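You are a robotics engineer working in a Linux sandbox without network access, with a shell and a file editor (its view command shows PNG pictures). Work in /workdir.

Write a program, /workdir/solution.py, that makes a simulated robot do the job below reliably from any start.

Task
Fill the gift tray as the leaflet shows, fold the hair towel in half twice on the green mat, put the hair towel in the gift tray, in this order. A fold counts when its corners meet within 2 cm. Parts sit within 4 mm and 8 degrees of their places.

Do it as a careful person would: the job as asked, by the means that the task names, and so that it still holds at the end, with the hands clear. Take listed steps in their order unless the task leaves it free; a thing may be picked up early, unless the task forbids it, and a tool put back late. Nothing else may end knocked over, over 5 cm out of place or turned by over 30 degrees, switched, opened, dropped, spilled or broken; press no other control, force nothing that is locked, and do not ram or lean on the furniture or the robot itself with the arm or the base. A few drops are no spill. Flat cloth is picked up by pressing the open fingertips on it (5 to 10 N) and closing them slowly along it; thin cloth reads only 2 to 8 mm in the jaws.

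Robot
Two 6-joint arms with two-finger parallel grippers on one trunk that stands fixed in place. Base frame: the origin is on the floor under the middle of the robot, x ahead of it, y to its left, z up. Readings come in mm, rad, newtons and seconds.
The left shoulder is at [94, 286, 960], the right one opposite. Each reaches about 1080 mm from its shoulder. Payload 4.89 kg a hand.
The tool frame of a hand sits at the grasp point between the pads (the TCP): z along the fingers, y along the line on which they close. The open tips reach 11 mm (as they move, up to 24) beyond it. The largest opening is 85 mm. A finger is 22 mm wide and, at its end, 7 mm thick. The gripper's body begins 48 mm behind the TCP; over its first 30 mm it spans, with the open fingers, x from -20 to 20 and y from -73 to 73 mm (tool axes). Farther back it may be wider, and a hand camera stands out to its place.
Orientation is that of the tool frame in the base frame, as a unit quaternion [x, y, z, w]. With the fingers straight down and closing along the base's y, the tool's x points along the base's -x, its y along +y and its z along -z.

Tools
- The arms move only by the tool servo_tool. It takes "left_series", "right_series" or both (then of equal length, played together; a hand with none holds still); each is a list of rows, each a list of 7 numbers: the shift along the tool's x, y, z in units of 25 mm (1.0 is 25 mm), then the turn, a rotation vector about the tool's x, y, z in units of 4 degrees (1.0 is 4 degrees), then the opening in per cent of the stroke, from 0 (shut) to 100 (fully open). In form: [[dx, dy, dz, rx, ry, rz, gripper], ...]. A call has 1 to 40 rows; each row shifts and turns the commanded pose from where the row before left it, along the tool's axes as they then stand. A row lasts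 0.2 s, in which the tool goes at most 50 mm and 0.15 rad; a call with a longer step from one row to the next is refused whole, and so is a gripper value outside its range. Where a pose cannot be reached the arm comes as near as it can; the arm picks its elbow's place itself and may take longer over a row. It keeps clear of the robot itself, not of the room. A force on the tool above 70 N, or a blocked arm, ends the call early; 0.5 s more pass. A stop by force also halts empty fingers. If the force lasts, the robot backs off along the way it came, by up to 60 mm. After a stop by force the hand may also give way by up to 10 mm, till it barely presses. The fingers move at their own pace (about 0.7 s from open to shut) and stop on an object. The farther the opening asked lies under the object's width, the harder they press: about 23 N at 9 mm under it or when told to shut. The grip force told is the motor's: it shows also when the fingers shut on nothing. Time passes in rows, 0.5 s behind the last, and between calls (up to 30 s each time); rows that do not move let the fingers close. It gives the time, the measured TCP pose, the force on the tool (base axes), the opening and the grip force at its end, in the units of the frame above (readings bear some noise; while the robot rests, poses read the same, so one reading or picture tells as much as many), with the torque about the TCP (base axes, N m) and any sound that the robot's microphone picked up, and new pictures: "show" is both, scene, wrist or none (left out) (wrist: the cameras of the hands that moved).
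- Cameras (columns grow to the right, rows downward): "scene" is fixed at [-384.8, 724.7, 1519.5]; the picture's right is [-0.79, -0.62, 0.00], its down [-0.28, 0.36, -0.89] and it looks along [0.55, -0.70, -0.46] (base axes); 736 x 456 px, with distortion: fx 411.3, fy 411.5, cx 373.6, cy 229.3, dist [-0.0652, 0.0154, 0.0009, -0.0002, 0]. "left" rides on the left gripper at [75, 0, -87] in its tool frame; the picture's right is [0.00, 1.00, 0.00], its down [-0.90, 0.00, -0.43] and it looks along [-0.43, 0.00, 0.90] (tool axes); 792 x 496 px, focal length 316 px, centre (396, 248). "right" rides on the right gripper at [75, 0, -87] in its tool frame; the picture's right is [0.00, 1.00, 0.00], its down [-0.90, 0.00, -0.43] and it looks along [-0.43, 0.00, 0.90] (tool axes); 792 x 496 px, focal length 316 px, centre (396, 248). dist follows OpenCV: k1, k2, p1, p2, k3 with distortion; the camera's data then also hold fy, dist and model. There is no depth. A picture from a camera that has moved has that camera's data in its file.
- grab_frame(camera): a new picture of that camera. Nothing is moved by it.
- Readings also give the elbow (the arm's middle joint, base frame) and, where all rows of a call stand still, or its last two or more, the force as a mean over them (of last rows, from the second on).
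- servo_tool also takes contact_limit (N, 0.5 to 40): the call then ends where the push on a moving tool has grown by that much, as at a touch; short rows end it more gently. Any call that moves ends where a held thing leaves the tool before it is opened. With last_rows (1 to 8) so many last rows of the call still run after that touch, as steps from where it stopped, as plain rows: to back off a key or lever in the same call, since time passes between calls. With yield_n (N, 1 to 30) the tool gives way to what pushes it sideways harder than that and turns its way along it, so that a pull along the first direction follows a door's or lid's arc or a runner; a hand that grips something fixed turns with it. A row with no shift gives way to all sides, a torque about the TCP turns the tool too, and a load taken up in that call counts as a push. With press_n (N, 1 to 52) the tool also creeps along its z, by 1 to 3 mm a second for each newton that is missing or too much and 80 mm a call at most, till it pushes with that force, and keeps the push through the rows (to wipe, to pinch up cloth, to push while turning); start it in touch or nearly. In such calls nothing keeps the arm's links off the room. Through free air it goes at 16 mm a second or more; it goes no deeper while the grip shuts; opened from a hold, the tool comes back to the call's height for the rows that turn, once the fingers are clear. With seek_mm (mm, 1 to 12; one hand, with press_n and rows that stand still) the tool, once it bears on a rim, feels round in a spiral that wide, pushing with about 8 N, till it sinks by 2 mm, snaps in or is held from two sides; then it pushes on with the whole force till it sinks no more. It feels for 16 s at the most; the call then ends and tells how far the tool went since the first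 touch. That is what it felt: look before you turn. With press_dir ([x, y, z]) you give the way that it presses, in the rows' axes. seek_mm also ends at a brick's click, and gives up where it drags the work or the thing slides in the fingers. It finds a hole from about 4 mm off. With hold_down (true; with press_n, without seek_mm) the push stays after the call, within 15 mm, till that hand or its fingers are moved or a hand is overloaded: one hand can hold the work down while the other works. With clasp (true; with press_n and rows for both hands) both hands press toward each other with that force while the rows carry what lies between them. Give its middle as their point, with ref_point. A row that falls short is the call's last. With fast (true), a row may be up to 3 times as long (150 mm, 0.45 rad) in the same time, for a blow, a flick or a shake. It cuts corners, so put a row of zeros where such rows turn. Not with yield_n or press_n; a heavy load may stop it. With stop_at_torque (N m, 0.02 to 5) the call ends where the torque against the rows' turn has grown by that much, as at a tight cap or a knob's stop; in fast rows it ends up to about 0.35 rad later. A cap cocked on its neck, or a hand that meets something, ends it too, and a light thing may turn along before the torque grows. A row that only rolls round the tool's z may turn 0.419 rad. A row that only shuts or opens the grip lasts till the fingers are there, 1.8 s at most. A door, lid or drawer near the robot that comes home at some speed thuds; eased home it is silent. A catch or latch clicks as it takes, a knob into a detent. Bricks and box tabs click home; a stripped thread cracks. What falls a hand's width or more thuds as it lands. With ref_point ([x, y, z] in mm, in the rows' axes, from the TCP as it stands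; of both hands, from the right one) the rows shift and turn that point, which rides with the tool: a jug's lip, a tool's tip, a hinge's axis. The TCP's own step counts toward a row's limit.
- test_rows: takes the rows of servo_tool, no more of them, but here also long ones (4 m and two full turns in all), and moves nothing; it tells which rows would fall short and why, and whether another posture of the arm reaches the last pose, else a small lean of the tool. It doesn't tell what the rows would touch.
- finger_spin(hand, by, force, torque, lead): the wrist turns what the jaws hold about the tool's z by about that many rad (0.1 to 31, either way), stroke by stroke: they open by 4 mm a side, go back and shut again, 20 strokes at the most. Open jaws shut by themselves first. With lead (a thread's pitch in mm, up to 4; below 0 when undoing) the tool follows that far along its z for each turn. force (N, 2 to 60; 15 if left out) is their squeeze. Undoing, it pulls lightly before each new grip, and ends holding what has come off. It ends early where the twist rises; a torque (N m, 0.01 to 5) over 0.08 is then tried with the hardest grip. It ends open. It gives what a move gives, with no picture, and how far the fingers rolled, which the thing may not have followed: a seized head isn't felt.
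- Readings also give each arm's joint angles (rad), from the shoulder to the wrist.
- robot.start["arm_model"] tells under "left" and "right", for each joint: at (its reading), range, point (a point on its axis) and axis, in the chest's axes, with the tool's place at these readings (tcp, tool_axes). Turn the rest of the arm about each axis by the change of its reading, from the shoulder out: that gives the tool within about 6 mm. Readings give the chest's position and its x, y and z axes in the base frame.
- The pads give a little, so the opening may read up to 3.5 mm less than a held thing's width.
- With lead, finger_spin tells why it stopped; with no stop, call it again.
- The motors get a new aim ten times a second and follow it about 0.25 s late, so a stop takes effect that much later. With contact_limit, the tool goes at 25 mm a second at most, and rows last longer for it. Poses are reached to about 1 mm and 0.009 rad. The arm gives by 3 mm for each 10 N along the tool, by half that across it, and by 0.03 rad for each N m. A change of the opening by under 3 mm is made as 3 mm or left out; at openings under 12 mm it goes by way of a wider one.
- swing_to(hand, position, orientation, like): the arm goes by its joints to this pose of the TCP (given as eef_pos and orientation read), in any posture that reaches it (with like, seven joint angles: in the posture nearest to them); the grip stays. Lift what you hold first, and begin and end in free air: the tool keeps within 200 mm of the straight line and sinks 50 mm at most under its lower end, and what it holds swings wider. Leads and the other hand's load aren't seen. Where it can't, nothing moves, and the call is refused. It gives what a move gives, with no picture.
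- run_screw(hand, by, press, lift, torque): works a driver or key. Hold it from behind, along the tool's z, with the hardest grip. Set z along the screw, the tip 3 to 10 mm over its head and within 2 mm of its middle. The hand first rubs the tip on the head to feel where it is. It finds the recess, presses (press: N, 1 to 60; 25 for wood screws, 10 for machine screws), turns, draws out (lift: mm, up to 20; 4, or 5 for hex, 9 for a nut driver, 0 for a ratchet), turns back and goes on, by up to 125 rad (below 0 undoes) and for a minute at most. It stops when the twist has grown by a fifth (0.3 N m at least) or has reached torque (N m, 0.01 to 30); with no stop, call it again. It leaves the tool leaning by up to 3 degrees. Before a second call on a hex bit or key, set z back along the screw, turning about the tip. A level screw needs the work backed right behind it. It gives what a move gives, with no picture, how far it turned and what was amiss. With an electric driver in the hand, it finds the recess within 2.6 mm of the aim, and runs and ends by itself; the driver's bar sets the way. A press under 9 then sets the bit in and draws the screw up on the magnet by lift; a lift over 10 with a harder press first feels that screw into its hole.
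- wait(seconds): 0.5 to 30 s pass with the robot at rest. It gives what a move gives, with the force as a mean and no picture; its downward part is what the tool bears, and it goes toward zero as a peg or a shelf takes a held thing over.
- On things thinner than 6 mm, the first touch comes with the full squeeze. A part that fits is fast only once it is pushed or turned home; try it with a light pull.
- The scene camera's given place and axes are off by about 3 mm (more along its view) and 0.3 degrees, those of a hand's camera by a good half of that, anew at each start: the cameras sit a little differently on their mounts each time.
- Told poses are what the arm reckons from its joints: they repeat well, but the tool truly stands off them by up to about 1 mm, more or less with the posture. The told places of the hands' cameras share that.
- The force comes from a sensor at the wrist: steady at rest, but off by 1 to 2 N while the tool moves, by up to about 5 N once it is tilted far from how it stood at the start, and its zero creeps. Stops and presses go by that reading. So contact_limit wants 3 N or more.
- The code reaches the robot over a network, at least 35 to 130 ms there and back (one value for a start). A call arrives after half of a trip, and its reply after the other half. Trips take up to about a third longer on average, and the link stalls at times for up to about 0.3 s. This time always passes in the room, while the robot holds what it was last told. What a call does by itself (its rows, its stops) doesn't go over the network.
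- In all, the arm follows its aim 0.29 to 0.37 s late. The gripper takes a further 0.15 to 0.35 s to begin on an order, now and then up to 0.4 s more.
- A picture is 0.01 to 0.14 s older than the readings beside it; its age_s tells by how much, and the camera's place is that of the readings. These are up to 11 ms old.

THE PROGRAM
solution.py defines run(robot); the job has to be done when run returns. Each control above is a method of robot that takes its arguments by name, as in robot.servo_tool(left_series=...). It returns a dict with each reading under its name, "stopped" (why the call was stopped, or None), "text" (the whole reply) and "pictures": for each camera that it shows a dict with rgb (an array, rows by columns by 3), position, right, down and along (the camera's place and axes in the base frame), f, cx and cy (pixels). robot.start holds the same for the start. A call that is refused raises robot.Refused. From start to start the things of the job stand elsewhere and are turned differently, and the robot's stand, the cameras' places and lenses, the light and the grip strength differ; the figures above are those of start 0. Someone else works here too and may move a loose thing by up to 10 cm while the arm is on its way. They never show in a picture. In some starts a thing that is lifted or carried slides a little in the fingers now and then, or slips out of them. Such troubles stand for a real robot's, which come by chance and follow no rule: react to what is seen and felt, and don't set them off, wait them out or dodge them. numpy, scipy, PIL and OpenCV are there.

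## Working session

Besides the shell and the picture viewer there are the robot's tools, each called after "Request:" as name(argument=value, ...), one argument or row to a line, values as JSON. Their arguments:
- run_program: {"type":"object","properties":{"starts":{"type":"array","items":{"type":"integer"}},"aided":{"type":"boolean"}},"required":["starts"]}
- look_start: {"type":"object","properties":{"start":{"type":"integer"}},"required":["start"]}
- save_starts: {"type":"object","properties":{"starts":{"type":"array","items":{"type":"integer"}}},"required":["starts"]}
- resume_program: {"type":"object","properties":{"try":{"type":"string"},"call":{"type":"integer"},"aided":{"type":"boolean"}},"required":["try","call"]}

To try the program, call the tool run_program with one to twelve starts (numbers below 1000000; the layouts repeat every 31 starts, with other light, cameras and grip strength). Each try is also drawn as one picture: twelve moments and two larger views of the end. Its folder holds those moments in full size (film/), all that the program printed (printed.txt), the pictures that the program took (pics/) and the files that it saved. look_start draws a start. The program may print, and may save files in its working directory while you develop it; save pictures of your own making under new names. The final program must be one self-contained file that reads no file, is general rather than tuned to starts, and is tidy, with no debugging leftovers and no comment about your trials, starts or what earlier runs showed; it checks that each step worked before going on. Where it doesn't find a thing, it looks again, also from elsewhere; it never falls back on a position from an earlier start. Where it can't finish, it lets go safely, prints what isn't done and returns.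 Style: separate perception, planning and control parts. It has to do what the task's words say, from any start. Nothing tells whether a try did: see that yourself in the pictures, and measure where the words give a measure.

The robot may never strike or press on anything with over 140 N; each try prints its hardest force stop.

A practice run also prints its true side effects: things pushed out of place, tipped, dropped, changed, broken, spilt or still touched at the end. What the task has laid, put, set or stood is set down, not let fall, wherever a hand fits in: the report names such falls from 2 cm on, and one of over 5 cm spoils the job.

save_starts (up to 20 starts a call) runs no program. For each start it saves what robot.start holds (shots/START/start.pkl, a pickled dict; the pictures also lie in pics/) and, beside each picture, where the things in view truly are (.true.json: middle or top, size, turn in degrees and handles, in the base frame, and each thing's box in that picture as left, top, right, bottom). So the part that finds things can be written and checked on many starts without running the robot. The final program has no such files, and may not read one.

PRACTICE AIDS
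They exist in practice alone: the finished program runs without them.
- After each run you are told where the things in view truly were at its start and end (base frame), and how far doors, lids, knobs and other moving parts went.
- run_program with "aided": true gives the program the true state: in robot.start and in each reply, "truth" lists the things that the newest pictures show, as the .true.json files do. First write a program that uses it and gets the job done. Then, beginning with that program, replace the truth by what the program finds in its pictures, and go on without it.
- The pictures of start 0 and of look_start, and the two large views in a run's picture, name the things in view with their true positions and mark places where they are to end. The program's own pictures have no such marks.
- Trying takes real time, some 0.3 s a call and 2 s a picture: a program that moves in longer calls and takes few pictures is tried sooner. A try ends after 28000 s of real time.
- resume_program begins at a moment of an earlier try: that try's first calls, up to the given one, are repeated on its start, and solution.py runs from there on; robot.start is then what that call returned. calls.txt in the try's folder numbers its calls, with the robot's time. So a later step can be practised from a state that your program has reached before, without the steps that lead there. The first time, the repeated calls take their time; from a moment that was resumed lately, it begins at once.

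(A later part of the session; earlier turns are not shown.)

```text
  MISS r 1.5 [4.1, 1.5];nip  open+1 [(1,34),(2,15)] [4.1, 4.8];  half 173 [3.6, 4.4];t328 a0.57  
  open-1 [(1,40),(2,34)] [8.3, 6.8];  half 162 [6.0, 4.1];t373 a0.91 (4,16) [257,256,374,397] [[7,25],[-1,-1],[5,-3],[2,2]]
  open+1 [(0,28),(3,31)] [6.5, 6.8];  half 166 [5.6, 6.5];t423 a0.99 (12,8) [272,272,409,398] [[-1,-4],[-2,-8],[2,-2],[-1,0]]
 F1 (81,36,89,(0.8,-8,-24,180),(1.0,24,8,0))  f1 [5.6, 6.5];t473 a0.53 (6,9) [143,138,424,425] [[-12,13],[-6,5],[-9,-1],[-4,-8]]
 e0,0#0 e0,0#1  f2 ['l', 0, 0, 24, 0] [8.8]; w2.6 pulled 0t504 a0.27 (7,5) [146,141,213,223] S15 [[-14,20],[-8,12],[-7,8],[-5,23]]
 e0,10#2 w3.4#3 tow l10,20,30  spine l [7.7];t540 a0.28 (14,8) [155,139,208,220] S23 [[-20,14],[-18,2],[-15,11],[-14,25]]
 e0,18#4 REJECT  MISS l 0.0 [];  fetch [10.9];t586 a0.34 (19,29) 
  open+1 [(1,37),(3,89)] [7.1, 7.7];  half 179 [6.5, 6.5];t638 a0.38  
  MISS l 0.0 [];nip  open-1 [(0,103),(2,10)] [7.1, 6.8];  half 174 [6.8, 4.1];t696 a0.49 (12,20) [131,152,409,398] [[-7,-19],[-53,-12],[1,-5],[-38,2]]
  open+1 [(1,30),(2,43)] [6.5, 4.1];  half 166 [3.6, 3.6];t739 a1.00 (7,5) [272,269,408,402] [[-2,-4],[-4,-3],[4,0],[-2,-1]]
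 F1 (81,36,89,(0.8,-8,-24,180),(1.0,24,8,0))  f1 [6.8, 4.4];t785 a0.52 (7,12) [141,142,422,427] [[-4,4],[-6,17],[-16,-2],[-5,-9]]
 e0,0#5 e6,0#6  slide l [-19. -75.] 0 [];t808 a0.50 (11,36) 
  MISS l 0.0 []; STOP step:1694>open_out:1785>take:1742>pinch:1367 stopped in row 9 (right hand): the held thing left the tool; the comma {'l': ([964, 266, 774], [1.0, -0.0, 2.0]), 'r': ([631, 196, 773], [-1.0, 0.0, 2.0])}
nip  open-1 [(1,16),(2,118)] [8.3, 3.2]; STOP step:1694>open_out:1790>carry:1755>move:1279 stopped in row 8 (right hand): the held thing left the tool; the comma {'l': ([872, 300, 966], [1.0, 0.0, -1.0]), 'r': ([670, 129, 965], [0.0, 1.0, -0.0])}
Trying again: stopped in row 8 (right hand): the held thing left the tool; the commanded pose is now the measured one
t878 a0.40 (19,60) 
  open-1 [(2,34),(1,46)] [6.5, 5.6];  half 159 [4.4, 2.7];TIME UP

start 823: the program ran to its end; ended at 730 s after 297 calls; force stops 0; side effects: none; picture: runs/053_start823/film.png
truly, at the start (base frame, mm): mini shampoo middle [328.0, -40.0, 782.0], turned 164.0 degrees; mini conditioner middle [441.0, -79.0, 782.0], turned 117.0 degrees; mini shower gel middle [508.0, -54.0, 782.0], turned 59.0 degrees; wrapped soap middle [574.0, -64.0, 760.0], turned -1.0 degrees; hair towel middle [955.0, 61.0, 763.0], its own corners [[966.0, 45.0, 745.0], [1069.0, 152.0, 746.0], [835.0, 145.0, 745.0], [810.0, -13.0, 745.0]], 34% lying open; green mat top [855.0, 75.0, 742.0], turned 0.0 degrees; gift tray top [465.0, 164.0, 745.0], turned -90.0 degrees; gift leaflet middle [760.0, 409.0, 873.0], turned -4.0 degrees; gift tray middle [465.0, 130.0, 757.0], turned -90.0 degrees
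truly, at the end (base frame, mm): mini shampoo middle [367.0, 35.0, 787.0], turned 165.0 degrees; mini conditioner middle [425.0, 35.0, 787.0], turned 117.0 degrees; mini shower gel middle [483.0, 34.0, 787.0], turned 59.0 degrees; wrapped soap middle [553.0, 34.0, 765.0], turned -90.0 degrees; hair towel middle [448.0, 171.0, 757.0], its own corners [[540.0, 231.0, 748.0], [545.0, 236.0, 754.0], [556.0, 237.0, 759.0], [542.0, 239.0, 765.0]], 27% lying open; green mat top [855.0, 75.0, 742.0], turned 0.0 degrees; gift tray top [465.0, 166.0, 745.0], turned -90.0 degrees; gift leaflet middle [760.0, 409.0, 873.0], turned -4.0 degrees; gift tray middle [465.0, 132.0, 757.0], turned -90.0 degrees
truly, parts that move: red mailer left inner wall turns from 90 (shut) to 0 (open) degrees: -0 at the start, -0 to -0 on the way, -0 at the end; red mailer left wall top turns from 90 (shut) to 0 (open) degrees: -0 at the start, -0 to -0 on the way, -0 at the end; red mailer left outer wall turns from 90 (shut) to 0 (open) degrees: -0 at the start, -0 to -0 on the way, -0 at the end; red mailer left back ear turns from 90 (shut) to 0 (open) degrees: 0 at the start, 0 to 0 on the way, 0 at the end; red mailer left front ear turns from 90 (shut) to 0 (open) degrees: -0 at the start, -0 to -0 on the way, -0 at the end; red mailer left lid wing turns from 90 (shut) to 0 (open) degrees: 0 at the start, 0 to 0 on the way, 0 at the end; red mailer lid turns from 90 (shut) to 0 (open) degrees: -0 at the start, -0 to -0 on the way, -0 at the end; red mailer tuck flap turns from 90 (shut) to 0 (open) degrees: -0 at the start, -0 to -0 on the way, -0 at the end
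 sham [1.5, -0.2] cond [1.2, 0.2] show [0.5, 0.1] soap [1.1, 1.9]t128 a0.35  
  slide l [-147.   39.] 0 [];t144 a0.55  
  open-1 [(1,39),(3,32)] [4.5, 4.5];  half 192 [4.0, 4.5];t190 a0.59  
  MISS r 0.0 [8.3];nip  open+1 [(0,31),(3,54)] [8.3, 9.1];  half 162 [4.0, 7.7];t240 a0.83  
  open-1 [(1,29),(2,19)] [4.5, 6.4];  half 157 [4.5, 4.5];t286 a0.99 (3,12) [271,271,394,412] [[2,-6],[3,-5],[3,-1],[1,-1]]
 F1 (81,36,92,(0.6,-8,-32,180),(1.0,8,8,0))  f1 [4.5, 4.5];t328 a0.53 (5,10) [141,137,422,432] [[-15,14],[-5,2],[-5,-5],[-5,-13]]
 e0,0#0 e8,0#1  MISS l 0.8 [0.8];  MISS r 20.8 [4.0, 20.8];  MISS r 42.9 [4.0, 42.9];Trying again: the fingers did not get hold of the towel
t408 a0.53 (7,6) [139,140,420,430] [[-12,16],[-6,1],[-7,-6],[-4,-16]]
  slide l [-25. -77.] 0 [];t426 a0.51 (7,34) 
  MISS r 0.0 [7.7];nip  open+1 [(2,25),(0,119)] [7.2, 6.4]; STOP step:1694>open_out:1790>carry:1755>move:1279 stopped in row 12 (left hand): the held thing left the tool; the comma {'l': ([719, 236, 1040], [1.0, -1.0, -0.0]), 'r': ([789, -39, 1036], [-1.0, -0.0, -0.0])}
Trying again: stopped in row 12 (left hand): the held thing left the tool; the commanded pose is now the measured one
t496 a0.39  
  open+1 [(0,18),(3,60)] [4.0, 8.8];  half 144 [2.9, 8.8];t540 a0.87 (2,27) 
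  open+1 [(0,27),(3,40)] [6.7, 3.5];  half 158 [6.4, 3.5];t583 a0.99 (4,13) [272,269,415,393] [[1,-2],[1,-6],[3,-1],[-1,-1]]
 F1 (81,36,92,(0.6,-8,-32,180),(1.0,8,8,0))  f1 [4.5, 4.5];t624 a0.53 (5,12) [142,137,423,428] [[-11,10],[-5,3],[-5,0],[-3,-11]]
 e0,0#2 e0,0#3  f2 ['l', 0, 0, 24, 0] [9.9]; w0.0 w0.0 w0.2 w0.2 w0.2 w0.8 w1.7 pulled 27t677 a0.28 (8,5) [147,144,211,229] S23 [[-13,29],[-6,23],[-6,7],[-7,23]]
 e0,14#4 w4.4#5 tow r0,0,35  spine r [9.1];t716 a0.29 (12,6) [157,141,208,228] S17 [[-23,23],[-18,18],[-17,7],[-15,21]]
 e0,13#6Done.

start 826: the program ran to its end; ended at 948 s after 370 calls; force stops 0; side effects: none; picture: runs/053_start826/film.png
truly, at the start (base frame, mm): mini shampoo middle [406.0, -67.0, 782.0], turned 59.0 degrees; mini conditioner middle [504.0, -160.0, 782.0], turned -127.0 degrees; mini shower gel middle [465.0, -96.0, 782.0], turned -148.0 degrees; wrapped soap middle [433.0, -138.0, 760.0], turned 39.0 degrees; hair towel middle [829.0, -282.0, 761.0], its own corners [[833.0, -297.0, 745.0], [980.0, -239.0, 747.0], [751.0, -161.0, 745.0], [660.0, -291.0, 745.0]], 36% lying open; green mat top [799.0, -269.0, 742.0], turned -45.0 degrees; gift tray top [586.0, 70.0, 745.0], turned -135.0 degrees; gift tray middle [562.0, 46.0, 757.0], turned -135.0 degrees; gift leaflet middle [944.0, 92.0, 873.0], turned -49.0 degrees
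truly, at the end (base frame, mm): mini shampoo middle [424.0, 47.0, 787.0], turned 59.0 degrees; mini conditioner middle [466.0, 6.0, 787.0], turned -127.0 degrees; mini shower gel middle [508.0, -35.0, 787.0], turned -147.0 degrees; wrapped soap middle [559.0, -86.0, 765.0], turned 45.0 degrees; hair towel middle [863.0, -209.0, 752.0], its own corners [[736.0, -6.0, 751.0], [776.0, -256.0, 745.0], [1051.0, -305.0, 745.0], [1037.0, -231.0, 743.0]], 45% lying open; green mat top [799.0, -269.0, 742.0], turned -45.0 degrees; gift tray top [587.0, 71.0, 745.0], turned -135.0 degrees; gift tray middle [563.0, 47.0, 757.0], turned -135.0 degrees; gift leaflet middle [944.0, 92.0, 873.0], turned -49.0 degrees; red mailer left inner wall middle [1057.0, -585.0, 741.0], turned to -0.0 degrees (shut 90.0, open 0.0); red mailer left lid wing middle [1221.0, -531.0, 741.0], turned to 0.0 degrees (shut 90.0, open 0.0); red mailer left back ear middle [1158.0, -578.0, 741.0], turned to 0.0 degrees (shut 90.0, open 0.0); red mailer left outer wall middle [1098.0, -627.0, 741.0], turned to -0.0 degrees (shut 90.0, open 0.0); red mailer left front ear middle [1050.0, -687.0, 741.0], turned to -0.0 degrees (shut 90.0, open 0.0); red mailer lid middle [1289.0, -599.0, 741.0], turned to -0.0 degrees (shut 90.0, open 0.0); red mailer tuck flap middle [1340.0, -548.0, 741.0], turned to -0.0 degrees (shut 90.0, open 0.0)
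truly, parts that move: red mailer left inner wall turns from 90 (shut) to 0 (open) degrees: -0 at the start, -0 to -0 on the way, -0 at the end; red mailer left wall top turns from 90 (shut) to 0 (open) degrees: -0 at the start, -0 to -0 on the way, -0 at the end; red mailer left back ear turns from 90 (shut) to 0 (open) degrees: 0 at the start, 0 to 0 on the way, 0 at the end; red mailer left lid wing turns from 90 (shut) to 0 (open) degrees: 0 at the start, 0 to 0 on the way, 0 at the end; red mailer left outer wall turns from 90 (shut) to 0 (open) degrees: -0 at the start, -0 to -0 on the way, -0 at the end; red mailer left front ear turns from 90 (shut) to 0 (open) degrees: -0 at the start, -0 to -0 on the way, -0 at the end; red mailer front wall turns from 90 (shut) to 0 (open) degrees: 0 at the start, 0 to 0 on the way, 0 at the end; red mailer back wall turns from 90 (shut) to 0 (open) degrees: -0 at the start, -0 to -0 on the way, -0 at the end
 -89.0] near 4 ([0, 0, 2], 0)
 soap [0.9, -1.9]t153 a0.36  
  open+1 [(3,30),(1,34)] [4.3, 4.8]; STOP step:1694>open_out:1790>carry:1755>move:1279 stopped in row 16 (right hand): the held thing left the tool; the comm {'l': ([686, -192, 1080], [1.0, -1.0, 1.0]), 'r': ([870, -375, 1082], [1.0, 1.0, -1.0])}
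Trying again: stopped in row 16 (right hand): the held thing left the tool; the commanded pose is now the measured one
t205 a0.29  
nip  open-1 [(3,36),(1,91)] [6.8, 7.2];  half 144 [5.2, 3.6];t257 a0.47 (22,18) [124,188,347,290] [[-8,-15],[-15,65],[-5,-59],[-97,-38]]
  open+1 [(2,60),(0,32)] [8.4, 4.3];  half 182 [7.6, 4.3];t299 a0.49  
nip  open-1 [(3,39),(0,41)] [8.4, 4.0];  half 174 [2.9, 2.9];t352 a0.75  
  open+1 [(2,36),(1,36)] [7.6, 7.9];  half 161 [7.2, 4.3];t400 a0.97 (8,12) [270,272,416,390] [[0,1],[0,-1],[-1,-2],[-2,3]]
 F1 (-4,2,0,(1.0,8,8,0),(1.0,0,0,0))  f1 [4.3, 4.3];t436 a0.52 (5,14) [142,139,415,422] [[-8,9],[-3,1],[-7,3],[-3,-6]]
 e0,0#0 e6,0#1  f2 ['r', 0, 0, 12, 0] [9.2]; w2.5 pulled 0t470 a0.27 (8,5) [142,144,208,216] S11 [[-8,11],[-2,3],[-5,3],[-5,14]]
 e0,7#2 w3.9#3 tow l0,0,35  spine l [8.8];t511 a0.27 (8,5) [145,140,212,219] S21 [[-12,10],[-8,1],[-9,8],[-9,21]]
 e0,17#4 REJECT  fetch [9.2];t544 a0.39  
  open-1 [(1,114),(3,35)] [8.4, 7.9];  half 180 [8.4, 4.3];t586 a0.58  
  open+1 [(1,119),(2,33)] [7.9, 6.5];  half 184 [7.9, 4.3];t632 a0.60  
 STOP step:1694>open_out:1785>take:1742>pinch:1367 stopped in row 9 (left hand): the held thing left the tool; the comman {'l': ([780, -38, 775], [0.0, 0.0, 3.0]), 'r': ([808, -376, 771], [0.0, 0.0, 0.0])}
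 STOP step:1694>open_out:1785>take:1742>pinch:1367 stopped in row 8 (right hand): the held thing left the tool; the comma {'l': ([780, -38, 775], [0.0, 0.0, 2.0]), 'r': ([809, -376, 771], [0.0, 0.0, 2.0])}
nip  open-1 [(1,31),(3,33)] [2.9, 6.0];Trying again: the towel slipped from the fingers
t670 a0.62  
  open-1 [(1,38),(3,33)] [7.2, 4.8];  half 189 [3.6, 4.3];t721 a0.80  
  open+1 [(1,14),(2,35)] [4.3, 7.6];  half 168 [4.0, 6.5];t767 a0.97 (4,12) [278,265,414,391] [[0,0],[-2,1],[4,1],[-1,2]]
 F1 (-1,3,0,(1.0,8,8,0),(1.0,0,0,0))  f1 [6.0, 6.0];t810 a0.52 (8,9) [142,140,420,420] [[-9,10],[-4,3],[-9,2],[-4,-7]]
 e0,0#5 e8,0#6  f2 ['r', 0, 0, 12, 0] [11.5]; w0.0 w0.0 w0.0 w0.0 w0.0 w0.0 w0.0 w0.0 w0.0 w0.4 w2.2 pulled 43t877 a0.29 (7,5) [139,144,220,230] S45 [[-3,0],[-8,45],[-3,39],[-5,11]]
 REJECT  fetch [2.9];t902 a0.41  
  open+1 [(0,28),(2,32)] [6.8, 4.0];  half 192 [5.2, 3.6];TIME UP

start 811: the program ran to its end; ended at 372 s after 172 calls; force stops 0; side effects: none; picture: runs/053_start811/film.png
truly, at the start (base frame, mm): mini shampoo middle [683.0, 524.0, 782.0], turned 173.0 degrees; mini conditioner middle [700.0, 468.0, 782.0], turned -31.0 degrees; mini shower gel middle [664.0, 380.0, 782.0], turned 32.0 degrees; wrapped soap middle [685.0, 305.0, 760.0], turned 170.0 degrees; hair towel middle [816.0, -5.0, 765.0], its own corners [[794.0, -12.0, 745.0], [906.0, -113.0, 746.0], [900.0, 16.0, 763.0], [745.0, 146.0, 745.0]], 30% lying open; green mat top [825.0, -5.0, 742.0], turned -90.0 degrees; gift tray top [914.0, 385.0, 745.0], turned 180.0 degrees; gift tray middle [880.0, 385.0, 757.0], turned 180.0 degrees
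truly, at the end (base frame, mm): mini shampoo middle [783.0, 483.0, 787.0], turned 173.0 degrees; mini conditioner middle [783.0, 424.0, 787.0], turned -32.0 degrees; mini shower gel middle [782.0, 367.0, 787.0], turned 33.0 degrees; wrapped soap middle [783.0, 294.0, 765.0], turned 180.0 degrees; hair towel middle [929.0, 402.0, 757.0], its own corners [[995.0, 314.0, 748.0], [998.0, 303.0, 752.0], [1002.0, 300.0, 758.0], [1000.0, 314.0, 766.0]], 27% lying open; green mat top [825.0, -5.0, 742.0], turned -90.0 degrees; gift tray top [914.0, 385.0, 745.0], turned 180.0 degrees; red mailer left front ear middle [706.0, -478.0, 741.0], turned to -0.0 degrees (shut 90.0, open 0.0); red mailer front wall middle [705.0, -585.0, 741.0], turned to 0.0 degrees (shut 90.0, open 0.0)
truly, parts that move: red mailer left front ear turns from 90 (shut) to 0 (open) degrees: -0 at the start, -0 to -0 on the way, -0 at the end; red mailer front wall turns from 90 (shut) to 0 (open) degrees: 0 at the start, 0 to 0 on the way, 0 at the end; red mailer left inner wall turns from 90 (shut) to 0 (open) degrees: -0 at the start, -0 to -0 on the way, -0 at the end; red mailer left outer wall turns from 90 (shut) to 0 (open) degrees: -0 at the start, -0 to -0 on the way, -0 at the end; red mailer left back ear turns from 90 (shut) to 0 (open) degrees: 0 at the start, 0 to 0 on the way, 0 at the end; red mailer left wall top turns from 90 (shut) to 0 (open) degrees: -0 at the start, -0 to -0 on the way, -0 at the end; red mailer left lid wing turns from 90 (shut) to 0 (open) degrees: 0 at the start, 0 to 0 on the way, 0 at the end; red mailer lid turns from 90 (shut) to 0 (open) degrees: -0 at the start, -0 to -0 on the way, -0 at the end
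 sham [0.5, -0.9] cond [0.5, 0.2] show [-0.2, -0.2] soap [1.1, -1.3]t120 a0.30 (17,38) 
  open+1 [(3,31),(1,34)] [4.0, 3.6];  half 187 [4.0, 3.2];t166 a0.57  
  open-1 [(3,25),(0,33)] [6.5, 4.3];  half 167 [5.9, 4.0];t204 a0.94 (1,20) [270,247,391,406] [[-1,-3],[1,-1],[0,8],[-2,-6]]
  open+1 [(2,33),(1,33)] [4.0, 3.6];  half 173 [4.0, 3.2];t244 a0.99 (6,10) [268,278,415,401] [[-1,-2],[1,-1],[-5,1],[0,0]]
 F1 (-97,5,0,(1.0,8,8,0),(1.0,8,8,0))  f1 [4.9, 3.6];t287 a0.51 (6,11) [140,135,418,424] [[-8,8],[-2,1],[-5,-1],[-1,-8]]
 e0,0#0 e6,0#1  f2 ['l', 0, 0, 24, 0] [8.5]; w5.2 pulled 0t320 a0.28 (10,5) [143,145,210,220] S15 [[-11,14],[-5,6],[-1,2],[-5,12]]
 e0,7#2 w7.0#3 tow l0,10,35  spine l [7.9];t357 a0.29 (8,5) [153,143,209,222] S16 [[-17,17],[-14,6],[-10,3],[-12,17]]
 e0,12#4Done.

start 813: the program ran to its end; ended at 917 s after 370 calls; force stops 0; side effects: none; picture: runs/053_start813/film.png
truly, at the start (base frame, mm): mini shampoo middle [640.0, 371.0, 782.0], turned 15.0 degrees; mini conditioner middle [663.0, 248.0, 782.0], turned -16.0 degrees; mini shower gel middle [609.0, 266.0, 782.0], turned 96.0 degrees; wrapped soap middle [653.0, 171.0, 760.0], turned -171.0 degrees; hair towel middle [796.0, -159.0, 763.0], its own corners [[783.0, -176.0, 745.0], [933.0, -222.0, 747.0], [821.0, -27.0, 745.0], [663.0, -71.0, 745.0]], 34% lying open; gift tray top [864.0, 285.0, 745.0], turned 180.0 degrees; gift tray middle [830.0, 285.0, 757.0], turned 180.0 degrees
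truly, at the end (base frame, mm): mini shampoo middle [732.0, 383.0, 787.0], turned 15.0 degrees; mini conditioner middle [732.0, 324.0, 787.0], turned -14.0 degrees; mini shower gel middle [733.0, 267.0, 787.0], turned 97.0 degrees; wrapped soap middle [733.0, 195.0, 765.0], turned -180.0 degrees; hair towel middle [872.0, 294.0, 757.0], its own corners [[931.0, 199.0, 748.0], [935.0, 193.0, 752.0], [934.0, 187.0, 757.0], [936.0, 201.0, 766.0]], 27% lying open; green mat top [775.0, -105.0, 742.0], turned -90.0 degrees; gift tray top [864.0, 285.0, 745.0], turned 180.0 degrees; gift tray middle [830.0, 285.0, 757.0], turned 180.0 degrees; red mailer left front ear middle [656.0, -578.0, 741.0], turned to -0.0 degrees (shut 90.0, open 0.0); red mailer left inner wall middle [733.0, -511.0, 741.0], turned to -0.0 degrees (shut 90.0, open 0.0); red mailer left wall top middle [733.0, -540.0, 741.0], turned to -0.0 degrees (shut 90.0, open 0.0); red mailer left outer wall middle [733.0, -570.0, 741.0], turned to -0.0 degrees (shut 90.0, open 0.0); red mailer front wall middle [655.0, -685.0, 741.0], turned to 0.0 degrees (shut 90.0, open 0.0)
truly, parts that move: red mailer left front ear turns from 90 (shut) to 0 (open) degrees: -0 at the start, -0 to -0 on the way, -0 at the end; red mailer left inner wall turns from 90 (shut) to 0 (open) degrees: -0 at the start, -0 to -0 on the way, -0 at the end; red mailer left wall top turns from 90 (shut) to 0 (open) degrees: -0 at the start, -0 to -0 on the way, -0 at the end; red mailer left outer wall turns from 90 (shut) to 0 (open) degrees: -0 at the start, -0 to -0 on the way, -0 at the end; red mailer front wall turns from 90 (shut) to 0 (open) degrees: 0 at the start, 0 to 0 on the way, 0 at the end; red mailer left back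 ear turns from 90 (shut) to 0 (open) degrees: 0 at the start, 0 to 0 on the way, 0 at the end; red mailer left lid wing turns from 90 (shut) to 0 (open) degrees: 0 at the start, 0 to 0 on the way, 0 at the end; red mailer back wall turns from 90 (shut) to 0 (open) degrees: -0 at the start, -0 to -0 on the way, -0 at the end
; STOP step:1694>open_out:1790>carry:1755>move:1279 stopped in row 11 (right hand): the held thing left the tool; the comm {'l': ([722, -7, 1028], [0.0, 1.0, -1.0]), 'r': ([784, -221, 1024], [-1.0, 0.0, -0.0])}
Trying again: stopped in row 11 (right hand): the held thing left the tool; the commanded pose is now the measured one
t187 a0.42  
  open+1 [(0,25),(3,14)] [9.2, 8.5];  half 166 [8.8, 8.0];t227 a0.36  
nip  open+1 [(1,37),(3,11)] [8.0, 4.0];  half 166 [6.5, 3.2];t267 a0.48  
  open+1 [(0,86),(3,21)] [10.0, 8.5];  half 169 [8.0, 8.0];t314 a0.76  
  MISS l 0.0 [];  MISS l 0.0 [];Trying again: the fingers did not get hold of the towel
t359 a0.79  
  open-1 [(1,23),(2,33)] [7.2, 7.5];  half 172 [3.5, 6.8];t410 a1.00 (9,11) [278,274,400,417] [[2,-1],[-4,1],[1,0],[2,2]]
 F1 (12,-26,0,(1.0,8,8,0),(1.0,8,8,0))  f1 [7.2, 4.5];t448 a0.52 (7,14) [142,138,418,424] [[-10,9],[-4,4],[-4,0],[-2,-7]]
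 e0,0#0 e8,0#1  f2 ['r', 0, 0, 0, 0] [8.8]; w0.0 w0.0 w0.0 w0.0 w0.0 w0.0 w0.0 w0.1 w0.1 w0.8 w2.5 pulled 43t515 a0.29 (10,8) [137,144,223,232] S46 [[-4,-1],[-9,45],[-3,40],[-4,13]]
 REJECT  MISS r 1.5 [1.5];  fetch [8.0];t553 a0.27 (14,29) 
  open-1 [(1,110),(2,94)] [11.5, 9.5];  half 96 [11.2, 8.0];t594 a0.33 (20,40) 
  open+1 [(0,17),(2,93)] [6.5, 8.0];  half 132 [6.5, 6.5];t642 a0.37 (6,20) [165,137,253,324] S318 [[-16,6],[-7,324],[-32,217],[-11,304]]
 STOP step:1694>open_out:1785>take:1742>pinch:1367 stopped in row 9 (left hand): the held thing left the tool; the comman {'l': ([802, 26, 773], [-0.0, 1.0, 3.0]), 'r': ([949, -225, 773], [0.0, 1.0, 2.0])}
  MISS l 2.5 [2.5];  MISS r 2.8 [10.0, 2.8];nip  open+1 [(0,119),(2,29)] [9.5, 8.0];  half 171 [9.5, 7.2];t714 a0.51  
  open+1 [(0,26),(3,32)] [3.5, 4.5]; STOP step:1694>open_out:1790>carry:1755>move:1279 stopped in row 8 (left hand): the held thing left the tool; the comman {'l': ([818, 67, 1006], [0.0, 0.0, -0.0]), 'r': ([736, -237, 1006], [1.0, 0.0, 0.0])}
Trying again: stopped in row 8 (left hand): the held thing left the tool; the commanded pose is now the measured one
t760 a0.37  
nip  open-1 [(3,13),(0,31)] [7.2, 4.8];  half 159 [4.8, 4.0];t803 a0.96 (5,17) [262,275,385,412] [[-5,2],[0,-5],[-4,-1],[0,-5]]
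 F1 (-12,0,0,(1.0,8,8,0),(1.0,8,8,0))  f1 [6.8, 4.5];t841 a0.52 (6,15) [142,138,413,424] [[-11,10],[-2,5],[-6,0],[-3,-7]]
 e0,0#2 e6,0#3  f2 ['r', 0, 0, 0, 0] [8.8]; w0.6 w1.6 pulled 7t884 a0.28 (8,5) [142,145,210,220] S14 [[-13,17],[-3,12],[-6,4],[-5,16]]
 e0,9#4 w5.1#5 tow l0,0,35  spine l [14.0];TIME UP

start 816: the program ran to its end; ended at 456 s after 189 calls; force stops 0; side effects: none; picture: runs/053_start816/film.png
truly, at the start (base frame, mm): mini shampoo middle [649.0, 354.0, 782.0], turned -78.0 degrees; mini conditioner middle [657.0, 298.0, 782.0], turned 72.0 degrees; mini shower gel middle [633.0, 230.0, 782.0], turned -155.0 degrees; wrapped soap middle [623.0, 145.0, 760.0], turned -171.0 degrees; hair towel middle [760.0, -244.0, 763.0], its own corners [[747.0, -257.0, 745.0], [842.0, -363.0, 747.0], [862.0, -151.0, 745.0], [669.0, -84.0, 745.0]], 35% lying open; green mat top [775.0, -155.0, 742.0], turned -90.0 degrees; gift tray top [864.0, 235.0, 745.0], turned 180.0 degrees; gift tray middle [830.0, 235.0, 757.0], turned 180.0 degrees
truly, at the end (base frame, mm): mini shampoo middle [733.0, 333.0, 787.0], turned -78.0 degrees; mini conditioner middle [733.0, 275.0, 787.0], turned 72.0 degrees; mini shower gel middle [733.0, 216.0, 787.0], turned -155.0 degrees; wrapped soap middle [732.0, 145.0, 765.0], turned 180.0 degrees; hair towel middle [867.0, 246.0, 756.0], its own corners [[924.0, 150.0, 748.0], [928.0, 142.0, 754.0], [928.0, 140.0, 759.0], [932.0, 154.0, 765.0]], 26% lying open; green mat top [775.0, -155.0, 742.0], turned -90.0 degrees; gift tray top [864.0, 235.0, 745.0], turned 180.0 degrees; red mailer left front ear middle [656.0, -628.0, 741.0], turned to -0.0 degrees (shut 90.0, open 0.0); red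 mailer left inner wall middle [733.0, -561.0, 741.0], turned to -0.0 degrees (shut 90.0, open 0.0); red mailer left wall top middle [733.0, -590.0, 741.0], turned to -0.0 degrees (shut 90.0, open 0.0)
truly, parts that move: red mailer left front ear turns from 90 (shut) to 0 (open) degrees: -0 at the start, -0 to -0 on the way, -0 at the end; red mailer left inner wall turns from 90 (shut) to 0 (open) degrees: -0 at the start, -0 to -0 on the way, -0 at the end; red mailer left wall top turns from 90 (shut) to 0 (open) degrees: -0 at the start, -0 to -0 on the way, -0 at the end; red mailer left outer wall turns from 90 (shut) to 0 (open) degrees: -0 at the start, -0 to -0 on the way, -0 at the end; red mailer left back ear turns from 90 (shut) to 0 (open) degrees: 0 at the start, 0 to 0 on the way, 0 at the end; red mailer left lid wing turns from 90 (shut) to 0 (open) degrees: 0 at the start, 0 to 0 on the way, 0 at the end; red mailer back wall turns from 90 (shut) to 0 (open) degrees: -0 at the start, -0 to -0 on the way, -0 at the end; red mailer lid turns from 90 (shut) to 0 (open) degrees: -0 at the start, -0 to -0 on the way, -0 at the end
 sham [0.5, -0.1] cond [0.2, 0.5] show [0.2, -0.5] soap [0.2, 1.5]t122 a0.36  
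  open-1 [(3,31),(1,31)] [6.4, 7.6];  half 192 [6.9, 6.0];t174 a0.57  
  open+1 [(2,34),(1,47)] [6.4, 8.1];  half 177 [4.4, 6.9];t226 a0.85 (9,18) [198,282,361,395] [[-5,-3],[-130,16],[-6,-3],[-281,-14]]
  open-1 [(3,31),(0,71)] [7.1, 7.6];  half 147 [6.9, 6.4];t276 a0.96  
  open+1 [(2,38),(1,32)] [6.9, 11.5];  half 169 [4.4, 6.4];t322 a1.01 (3,9) [277,279,417,401] [[1,1],[-1,-1],[-4,0],[3,-1]]
 F1 (26,5,0,(1.0,8,8,0),(1.0,8,8,0))  f1 [6.4, 4.8];t359 a0.53 (4,12) [144,141,425,426] [[-13,11],[-4,3],[-9,-3],[-4,-9]]
 e0,0#0 e6,0#1  f2 ['r', 0, 0, 0, 0] [10.8]; w0.9 w1.3 pulled 7t400 a0.27 (8,7) [147,144,212,219] S13 [[-17,13],[-7,5],[-8,3],[-7,14]]
 e0,6#2 w4.4#3 tow l0,0,35  spine l [13.6];t440 a0.28 (10,7) [156,136,208,225] S15 [[-17,16],[-13,8],[-13,6],[-10,20]]
 e0,10#4Done.

start 819: the program ran to its end; ended at 346 s after 168 calls; force stops 0; side effects: none; picture: runs/053_start819/film.png
truly, at the start (base frame, mm): mini shampoo middle [633.0, 337.0, 782.0], turned -117.0 degrees; mini conditioner middle [656.0, 268.0, 782.0], turned -96.0 degrees; mini shower gel middle [636.0, 195.0, 782.0], turned -97.0 degrees; wrapped soap middle [638.0, 137.0, 760.0], turned 109.0 degrees; hair towel middle [802.0, -267.0, 763.0], its own corners [[790.0, -269.0, 745.0], [895.0, -368.0, 748.0], [914.0, -203.0, 745.0], [704.0, -120.0, 745.0]], 33% lying open; green mat top [775.0, -155.0, 742.0], turned -90.0 degrees; gift tray top [864.0, 235.0, 745.0], turned 180.0 degrees; gift tray middle [830.0, 235.0, 757.0], turned 180.0 degrees
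truly, at the end (base frame, mm): mini shampoo middle [734.0, 332.0, 787.0], turned -117.0 degrees; mini conditioner middle [734.0, 273.0, 787.0], turned -96.0 degrees; mini shower gel middle [734.0, 216.0, 787.0], turned -97.0 degrees; wrapped soap middle [734.0, 143.0, 765.0], turned -180.0 degrees; hair towel middle [867.0, 250.0, 757.0], its own corners [[932.0, 156.0, 748.0], [936.0, 149.0, 754.0], [932.0, 148.0, 760.0], [934.0, 162.0, 766.0]], 27% lying open; green mat top [775.0, -155.0, 742.0], turned -90.0 degrees; gift tray top [865.0, 234.0, 745.0], turned -180.0 degrees; red mailer left front ear middle [656.0, -628.0, 741.0], turned to -0.0 degrees (shut 90.0, open 0.0); red mailer left inner wall middle [733.0, -561.0, 741.0], turned to -0.0 degrees (shut 90.0, open 0.0); red mailer left wall top middle [733.0, -590.0, 741.0], turned to -0.0 degrees (shut 90.0, open 0.0)
truly, parts that move: red mailer left front ear turns from 90 (shut) to 0 (open) degrees: -0 at the start, -0 to -0 on the way, -0 at the end; red mailer left inner wall turns from 90 (shut) to 0 (open) degrees: -0 at the start, -0 to -0 on the way, -0 at the end; red mailer left wall top turns from 90 (shut) to 0 (open) degrees: -0 at the start, -0 to -0 on the way, -0 at the end; red mailer left outer wall turns from 90 (shut) to 0 (open) degrees: -0 at the start, -0 to -0 on the way, -0 at the end; red mailer left back ear turns from 90 (shut) to 0 (open) degrees: 0 at the start, 0 to 0 on the way, 0 at the end; red mailer left lid wing turns from 90 (shut) to 0 (open) degrees: 0 at the start, 0 to 0 on the way, 0 at the end; red mailer lid turns from 90 (shut) to 0 (open) degrees: -0 at the start, -0 to -0 on the way, -0 at the end; red mailer back wall turns from 90 (shut) to 0 (open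) degrees: -0 at the start, -0 to -0 on the way, -0 at the end
 sham [0.5, -0.3] cond [0.2, -0.5] show [0.5, -0.1] soap [0.9, -1.7]t122 a0.34  
  open+1 [(3,33),(1,39)] [4.4, 8.8];  half 175 [4.4, 8.0];t172 a0.51  
  open-1 [(3,33),(0,31)] [4.4, 4.4];  half 163 [4.1, 4.1];t212 a1.00 (5,13) [277,270,400,417] [[1,-1],[-4,2],[1,1],[2,0]]
 F1 (29,-26,0,(1.0,8,8,0),(1.0,8,8,0))  f1 [4.1, 3.6];t245 a0.52 (4,14) [142,139,418,425] [[-10,10],[-3,5],[-5,1],[-4,-6]]
 e0,0#0 e6,0#1  f2 ['r', 0, 0, 0, 0] [8.0]; w0.0 w0.8 w1.2 pulled 11t289 a0.28 (10,7) [143,144,208,223] S16 [[-13,21],[-6,16],[-8,6],[-7,21]]
 e0,12#2 w5.0#3 tow l0,0,35  spine l [7.7];t329 a0.27 (7,5) [144,137,208,217] S14 [[-11,7],[-7,0],[-11,-1],[-9,13]]
 e0,12#4Done.

start 825: the program ran to its end; ended at 425 s after 189 calls; force stops 1, the hardest at 70 N; side effects: none; picture: runs/053_start825/film.png
truly, at the start (base frame, mm): mini shampoo middle [611.0, 473.0, 782.0], turned -113.0 degrees; mini conditioner middle [650.0, 384.0, 782.0], turned -91.0 degrees; mini shower gel middle [648.0, 324.0, 782.0], turned -73.0 degrees; wrapped soap middle [630.0, 243.0, 760.0], turned -146.0 degrees; hair towel middle [773.0, -60.0, 763.0], its own corners [[771.0, -71.0, 745.0], [896.0, -150.0, 749.0], [824.0, 72.0, 745.0], [651.0, 54.0, 745.0]], 34% lying open; green mat top [775.0, -55.0, 742.0], turned -90.0 degrees; gift tray top [864.0, 335.0, 745.0], turned 180.0 degrees; gift tray middle [830.0, 335.0, 757.0], turned 180.0 degrees
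truly, at the end (base frame, mm): mini shampoo middle [735.0, 433.0, 787.0], turned -113.0 degrees; mini conditioner middle [735.0, 376.0, 787.0], turned -91.0 degrees; mini shower gel middle [735.0, 317.0, 787.0], turned -73.0 degrees; wrapped soap middle [733.0, 246.0, 765.0], turned -180.0 degrees; hair towel middle [873.0, 339.0, 757.0], its own corners [[931.0, 242.0, 748.0], [932.0, 231.0, 754.0], [933.0, 232.0, 761.0], [936.0, 246.0, 768.0]], 26% lying open; green mat top [775.0, -55.0, 742.0], turned -90.0 degrees; red mailer left front ear middle [656.0, -528.0, 741.0], turned to -0.0 degrees (shut 90.0, open 0.0); red mailer front wall middle [655.0, -635.0, 741.0], turned to 0.0 degrees (shut 90.0, open 0.0); red mailer left inner wall middle [733.0, -461.0, 741.0], turned to -0.0 degrees (shut 90.0, open 0.0); red mailer left wall top middle [733.0, -490.0, 741.0], turned to -0.0 degrees (shut 90.0, open 0.0); red mailer left outer wall middle [733.0, -520.0, 741.0], turned to -0.0 degrees (shut 90.0, open 0.0)
truly, parts that move: red mailer left front ear turns from 90 (shut) to 0 (open) degrees: -0 at the start, -0 to -0 on the way, -0 at the end; red mailer front wall turns from 90 (shut) to 0 (open) degrees: 0 at the start, 0 to 0 on the way, 0 at the end; red mailer left inner wall turns from 90 (shut) to 0 (open) degrees: -0 at the start, -0 to -0 on the way, -0 at the end; red mailer left wall top turns from 90 (shut) to 0 (open) degrees: -0 at the start, -0 to -0 on the way, -0 at the end; red mailer left outer wall turns from 90 (shut) to 0 (open) degrees: -0 at the start, -0 to -0 on the way, -0 at the end; red mailer left back ear turns from 90 (shut) to 0 (open) degrees: 0 at the start, 0 to 0 on the way, 0 at the end; red mailer left lid wing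 turns from 90 (shut) to 0 (open) degrees: 0 at the start, 0 to 0 on the way, 0 at the end; red mailer lid turns from 90 (shut) to 0 (open) degrees: -0 at the start, -0 to -0 on the way, -0 at the end
 sham [1.8, -0.2] cond [0.8, 0.8] show [1.2, 0.2] EARLY soap 15.5 [-2. -1. -0.] [ 0.7 -0.7] STOP fill:1432>persist:1441>put_in:1512>is_home:1572 stopped in row 2 (left hand): it sank and bears again, or is held from {'l': ([734, 246, 792], [0.0, 1.0, 1.0]), 'r': ([480, -460, 1080], [-0.0, -0.0, 0.0])}
 SEEK [-1.1  0.2 -0.1] time: 120.0
left_eef_pos: [733.5, 245.6, 791.9]
left_orientation: [0.705, 0.709, 0.001, 0.003]
left_wrist_force: [0.0, 0.7, 1.3]
left_mean force: [-1.35, -0.19, soap [0.6, 1.9]t142 a0.34  
  open-1 [(3,31),(1,30)] [6.1, 3.1];  half 187 [6.1, 2.7];t195 a0.56  
  open+1 [(2,31),(1,31)] [6.1, 7.1];  half 159 [4.4, 5.4];t240 a0.95 (6,23) [215,280,408,393] [[2,-8],[-52,28],[-4,-2],[0,-2]]
 STOP step:1694>open_out:1785>take:1742>pinch:1367 stopped in row 8 (left hand): the force on the tool passed its limit a {'l': ([662, 86, 770], [0.0, 0.0, 1.0]), 'r': ([722, -263, 768], [-1.0, 1.0, 2.0])}
  open-1 [(3,32),(0,32)] [10.9, 6.8];  half 167 [4.4, 4.4];t278 a1.01 (5,10) [274,277,399,418] [[1,-4],[-1,-2],[-5,-3],[1,0]]
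 F1 (-43,-27,0,(1.0,8,8,0),(1.0,8,8,0))  f1 [5.4, 4.4];t316 a0.53 (6,10) [143,140,423,428] [[-9,14],[-3,2],[-8,0],[-5,-12]]
 e0,0#0 e8,0#1  f2 ['r', 0, 0, 0, 0] [11.9]; w0.0 w0.0 w0.0 w0.0 w0.3 w1.2 pulled 23t371 a0.28 (8,6) [145,145,210,226] S15 [[-12,19],[-5,7],[-7,5],[-8,19]]
 e0,13#2 w5.3#3 tow l0,0,35  spine l [11.9];t409 a0.26 (6,5) [150,130,204,223] S16 [[-13,14],[-11,3],[-10,4],[-8,18]]
 e0,12#4Done.

start 829: the program ran to its end; ended at 924 s after 356 calls; force stops 0; side effects: none; picture: runs/053_start829/film.png
truly, at the start (base frame, mm): mini shampoo middle [688.0, 517.0, 782.0], turned 179.0 degrees; mini conditioner middle [662.0, 434.0, 782.0], turned 167.0 degrees; mini shower gel middle [691.0, 375.0, 782.0], turned -84.0 degrees; wrapped soap middle [690.0, 302.0, 760.0], turned -146.0 degrees; hair towel middle [821.0, -123.0, 764.0], its own corners [[812.0, -139.0, 745.0], [934.0, -209.0, 746.0], [891.0, 1.0, 745.0], [694.0, -7.0, 745.0]], 33% lying open; green mat top [825.0, -5.0, 742.0], turned -90.0 degrees; gift tray top [914.0, 385.0, 745.0], turned 180.0 degrees; red mailer left inner wall middle [783.0, -411.0, 741.0], turned to -0.0 degrees (shut 90.0, open 0.0)
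truly, at the end (base frame, mm): mini shampoo middle [782.0, 482.0, 787.0], turned 179.0 degrees; mini conditioner middle [782.0, 423.0, 787.0], turned 167.0 degrees; mini shower gel middle [782.0, 365.0, 787.0], turned -84.0 degrees; wrapped soap middle [781.0, 293.0, 765.0], turned -180.0 degrees; hair towel middle [787.0, -48.0, 751.0], its own corners [[799.0, -257.0, 748.0], [815.0, -229.0, 754.0], [888.0, 137.0, 745.0], [886.0, 53.0, 747.0]], 43% lying open; green mat top [825.0, -5.0, 742.0], turned -90.0 degrees; gift tray top [914.0, 384.0, 745.0], turned -180.0 degrees; red mailer left front ear middle [706.0, -478.0, 741.0], turned to -0.0 degrees (shut 90.0, open 0.0); red mailer front wall middle [705.0, -585.0, 741.0], turned to 0.0 degrees (shut 90.0, open 0.0)
truly, parts that move: red mailer left inner wall turns from 90 (shut) to 0 (open) degrees: -0 at the start, -0 to -0 on the way, -0 at the end; red mailer left front ear turns from 90 (shut) to 0 (open) degrees: -0 at the start, -0 to -0 on the way, -0 at the end; red mailer front wall turns from 90 (shut) to 0 (open) degrees: 0 at the start, 0 to 0 on the way, 0 at the end; red mailer left outer wall turns from 90 (shut) to 0 (open) degrees: -0 at the start, -0 to -0 on the way, -0 at the end; red mailer left back ear turns from 90 (shut) to 0 (open) degrees: 0 at the start, 0 to 0 on the way, 0 at the end; red mailer left wall top turns from 90 (shut) to 0 (open) degrees: -0 at the start, -0 to -0 on the way, -0 at the end; red mailer left lid wing turns from 90 (shut) to 0 (open) degrees: 0 at the start, 0 to 0 on the way, 0 at the end; red mailer lid turns from 90 (shut) to 0 (open) degrees: -0 at the start, -0 to -0 on the way, -0 at the end
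 sham [-0.2, -1.2] cond [-0.1, -0.5] show [-0.2, -0.9] soap [-2.3, -2.2]t121 a0.35 (28,37) 
  open+1 [(3,31),(1,40)] [7.7, 8.3];  half 174 [7.7, 7.2];t177 a0.60  
  open-1 [(3,33),(0,32)] [4.5, 4.0];  half 160 [4.5, 4.0];t217 a0.98 (7,15) [272,271,393,418] [[0,-1],[1,1],[1,0],[4,2]]
 F1 (-67,3,0,(1.0,8,8,0),(1.0,8,8,0))  f1 [4.0, 4.0];t254 a0.53 (6,14) [143,138,415,429] [[-9,12],[-2,4],[-6,-1],[-2,-10]]
 e0,0#0 e9,0#1  f2 ['l', 0, 0, 34, 0] [8.8]; w0.0 w0.1 w1.4 pulled 11t297 a0.27 (10,7) [144,146,206,225] S15 [[-12,14],[-5,7],[-7,5],[-8,20]]
 e0,14#2 w4.2#3 tow l0,10,35  spine l [8.3];t337 a0.28 (10,9) [152,142,207,225] S22 [[-15,19],[-13,5],[-12,15],[-13,27]]
 e0,20#4 REJECT  fetch [4.0];t369 a0.37 (15,46) 
  open-1 [(1,26),(2,33)] [10.4, 8.8];  half 164 [9.9, 6.4];t408 a0.38 (23,39) 
  MISS r 0.0 [4.5];nip  open-1 [(0,33),(2,32)] [4.5, 7.7];  half 192 [4.5, 6.7];t469 a0.59  
  open+1 [(0,19),(3,30)] [5.1, 6.4];  half 166 [4.5, 4.5];t514 a0.94 (11,30) 
  open-1 [(1,30),(2,34)] [4.0, 6.7];  half 166 [4.0, 4.0];t557 a1.00 (3,10) [273,272,402,417] [[0,-1],[-3,2],[-1,2],[0,-1]]
 F1 (-62,1,0,(1.0,8,8,0),(1.0,8,8,0))  f1 [4.8, 5.1];t608 a0.52 (4,14) [143,140,419,423] [[-14,10],[-4,5],[-7,0],[-4,-4]]
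 e0,0#5 e6,0#6  f2 ['l', 0, 0, 34, 0] [8.3]; w0.0 w0.0 w0.0 w0.0 w0.0 w0.0 w0.0 w0.0 w0.0 w0.0 w0.0Trying again: the towel's layers have parted
t674 a0.48 (15,18) [141,141,383,382] [[-11,9],[-1,5],[-14,-2],[-34,-45]]
nip  open-1 [(1,16),(2,117)] [6.4, 3.5];  half 174 [4.8, 3.2];t714 a0.37  
  open+1 [(1,7),(2,27)] [4.5, 7.7];  half 176 [4.0, 6.4];t758 a0.51 (7,21) [136,134,418,400] [[1,10],[-9,-1],[-4,-5],[-7,-5]]
  open-1 [(0,115),(3,116)] [7.2, 8.3];  half 170 [6.7, 7.2];t802 a0.50 (7,16) [135,132,407,422] [[1,9],[-8,1],[0,0],[-12,-9]]
  MISS l 1.6 [1.6]; STOP step:1694>open_out:1785>take:1742>pinch:1367 stopped in row 8 (right hand): the held thing left the tool; the comma {'l': ([790, 178, 773], [-2.0, 0.0, 2.0]), 'r': ([775, -185, 773], [0.0, 0.0, 3.0])}
nip  open+1 [(0,20),(2,25)] [8.0, 5.1];Trying again: the towel slipped from the fingers
t867 a0.44 (7,19) [126,120,338,430] [[1,2],[-4,88],[19,-86],[-4,-5]]
  MISS r 0.0 [7.7];  MISS r 2.4 [7.2, 2.4];Trying again: the fingers did not get hold of the towel
TIME UP

start 835: the program ran to its end; ended at 918 s after 473 calls; force stops 0; side effects: none; picture: runs/053_start835/film.png
truly, at the start (base frame, mm): mini shampoo middle [631.0, 353.0, 782.0], turned -150.0 degrees; mini conditioner middle [627.0, 290.0, 782.0], turned -92.0 degrees; mini shower gel middle [634.0, 220.0, 782.0], turned 81.0 degrees; wrapped soap middle [623.0, 154.0, 760.0], turned 173.0 degrees; hair towel middle [794.0, -205.0, 764.0], its own corners [[784.0, -218.0, 745.0], [879.0, -323.0, 747.0], [900.0, -117.0, 745.0], [714.0, -59.0, 746.0]], 34% lying open; green mat top [775.0, -155.0, 742.0], turned -90.0 degrees; gift tray top [864.0, 235.0, 745.0], turned 180.0 degrees; gift tray middle [830.0, 235.0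, 757.0], turned 180.0 degrees
truly, at the end (base frame, mm): mini shampoo middle [720.0, 329.0, 787.0], turned -148.0 degrees; mini conditioner middle [718.0, 270.0, 787.0], turned -93.0 degrees; mini shower gel middle [715.0, 214.0, 787.0], turned 76.0 degrees; wrapped soap middle [664.0, 149.0, 760.0], turned 178.0 degrees; hair towel middle [822.0, -242.0, 753.0], its own corners [[869.0, -51.0, 745.0], [850.0, -63.0, 745.0], [897.0, -403.0, 744.0], [896.0, -403.0, 750.0]], 41% lying open; green mat top [775.0, -155.0, 742.0], turned -90.0 degrees; gift tray top [848.0, 227.0, 745.0], turned 178.0 degrees; red mailer left inner wall middle [733.0, -561.0, 741.0], turned to -0.0 degrees (shut 90.0, open 0.0); red mailer left wall top middle [733.0, -590.0, 741.0], turned to -0.0 degrees (shut 90.0, open 0.0); red mailer left outer wall middle [733.0, -620.0, 741.0], turned to -0.0 degrees (shut 90.0, open 0.0); red mailer left back ear middle [809.0, -628.0, 741.0], turned to 0.0 degrees (shut 90.0, open 0.0); red mailer left front ear middle [656.0, -628.0, 741.0], turned to -0.0 degrees (shut 90.0, open 0.0); red mailer left lid wing middle [888.0, -639.0, 741.0], turned to 0.0 degrees (shut 90.0, open 0.0); red mailer middle [733.0, -735.0, 741.0], turned -90.0 degrees; red mailer back wall middle [811.0, -735.0, 741.0], turned to -0.0 degrees (shut 90.0, open 0.0); red mailer front wall middle [655.0, -735.0, 741.0], turned to 0.0 degrees (shut 90.0, open 0.0)
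truly, parts that move: red mailer left front ear turns from 90 (shut) to 0 (open) degrees: -0 at the start, -0 to -0 on the way, -0 at the end; red mailer left inner wall turns from 90 (shut) to 0 (open) degrees: -0 at the start, -0 to -0 on the way, -0 at the end; red mailer left wall top turns from 90 (shut) to 0 (open) degrees: -0 at the start, -0 to -0 on the way, -0 at the end; red mailer left outer wall turns from 90 (shut) to 0 (open) degrees: -0 at the start, -0 to -0 on the way, -0 at the end; red mailer left back ear turns from 90 (shut) to 0 (open) degrees: 0 at the start, 0 to 0 on the way, 0 at the end; red mailer left lid wing turns from 90 (shut) to 0 (open) degrees: 0 at the start, 0 to 0 on the way, 0 at the end; red mailer lid turns from 90 (shut) to 0 (open) degrees: -0 at the start, -0 to -0 on the way, -0 at the end; red mailer back wall turns from 90 (shut) to 0 (open) degrees: -0 at the start, -0 to -0 on the way, -0 at the end
pos: [734.4, 215.2, 823.3]
left_orientation: [0.711, 0.703, -0.001, 0.003]
left_wrist_force: [0.6, -3.6, 4.6]
left_mean force: [-1.64, -0.5 show [0.8, -0.8] STOP persist:1441>put_in:1511>set_down:1553>move:1279 stopped in row 9 (left hand): the held thing left the tool; the comman {'l': ([717, 144, 840], [-1.0, 0.0, -1.0]), 'r': ([481, -461, 1080], [-0.0, 1.0, 0.0])}
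Trying again: stopped in row 9 (left hand): the held thing left the tool; the commanded pose is now the measured one
 fallen 0.81 0 [-150.0, -84.0] near 3 ([1, 1, 2], 0)
Trying again: the soap is not in the jaws
 fallen 0.84 0 [-150.0, -84.0] near 3 ([2, 1, 2], 0)
Trying again: the soap is not in the jaws
 fallen 0.82 0 [-150.0, -84.0] near 3 ([2, 1, 2], 0)
Trying again: the soap is not in the jaws
 fallen 0.83 0 [-151.0, -84.0] near 3 ([2, 1, 2], 0)
 [l lean 0>0 free 21]Trying again: the soap is not in the jaws
 fallen 0.84 0 [-150.0, -84.0] near 3 ([1, 1, 2], 0)
Trying again: the soap is not in the jaws
 fallen 0.83 0 [-151.0, -84.0] near 3 ([1, 1, 2], 0)
Trying again: the soap is not in the jaws
 fallen 0.85 0 [-150.0, -84.0] near 3 ([1, 1, 2], 0)
Trying again: the soap is not in the jaws
 fallen 0.82 0 [-151.0, -84.0] near 2 ([2, 2, 2], 0)
Trying again: the soap is not in the jaws
 fallen 0.83 0 [-151.0, -85.0] near 3 ([2, 1, 2], 0)
Trying again: the soap is not in the jaws
 fallen 0.81 0 [-150.0, -85.0] near 2 ([2, 1, 2], 0)
Trying again: the soap is not in the jaws
 fallen 0.82 0 [-150.0, -84.0] near 3 ([1, 0, 2], 0)
 [l lean 0>0 free 21]Trying again: the soap is not in the jaws
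 fallen 0.80 0 [-151.0, -84.0] near 3 ([1, 1, 2], 0)
Trying again: the soap is not in the jaws
 fallen 0.82 0 [-151.0, -84.0] near 3 ([1, 1, 2], 0)
Trying again: the soap is not in the jaws
t636 a0.35  
  open-1 [(3,27),(1,30)] [4.3, 5.5];  half 180 [4.1, 4.9];t682 a0.54  
  open+1 [(2,35),(1,31)] [8.4, 6.7];  half 154 [6.7, 6.1];t728 a0.96 (9,20) [260,270,412,361] [[4,-2],[2,6],[3,2],[0,0]]
  open-1 [(3,32),(0,28)] [4.3, 7.5];  half 168 [4.1, 6.1];t774 a1.01 (3,10) [273,275,402,418] [[-1,4],[1,1],[1,1],[2,1]]
 F1 (32,-26,0,(1.0,8,8,0),(1.0,8,8,0))  f1 [4.1, 6.1];t812 a0.53 (5,13) [145,141,424,425] [[-12,14],[-4,5],[-6,0],[-4,-6]]
 e0,0#0 e7,0#1  f2 ['r', 0, 0, 0, 0] [8.7]; w2.5 pulled 0t846 a0.27 (12,8) [145,146,208,220] S12 [[-14,14],[-6,5],[-7,5],[-6,14]]
 e0,6#2 w5.5#3 tow l0,0,35  spine l [9.9];t881 a0.26 (10,9) [151,142,191,222] S13 [[-17,16],[-13,3],[-10,11],[-11,16]]
  MISS l 0.0 [];  fetch [8.4];TIME UP
```

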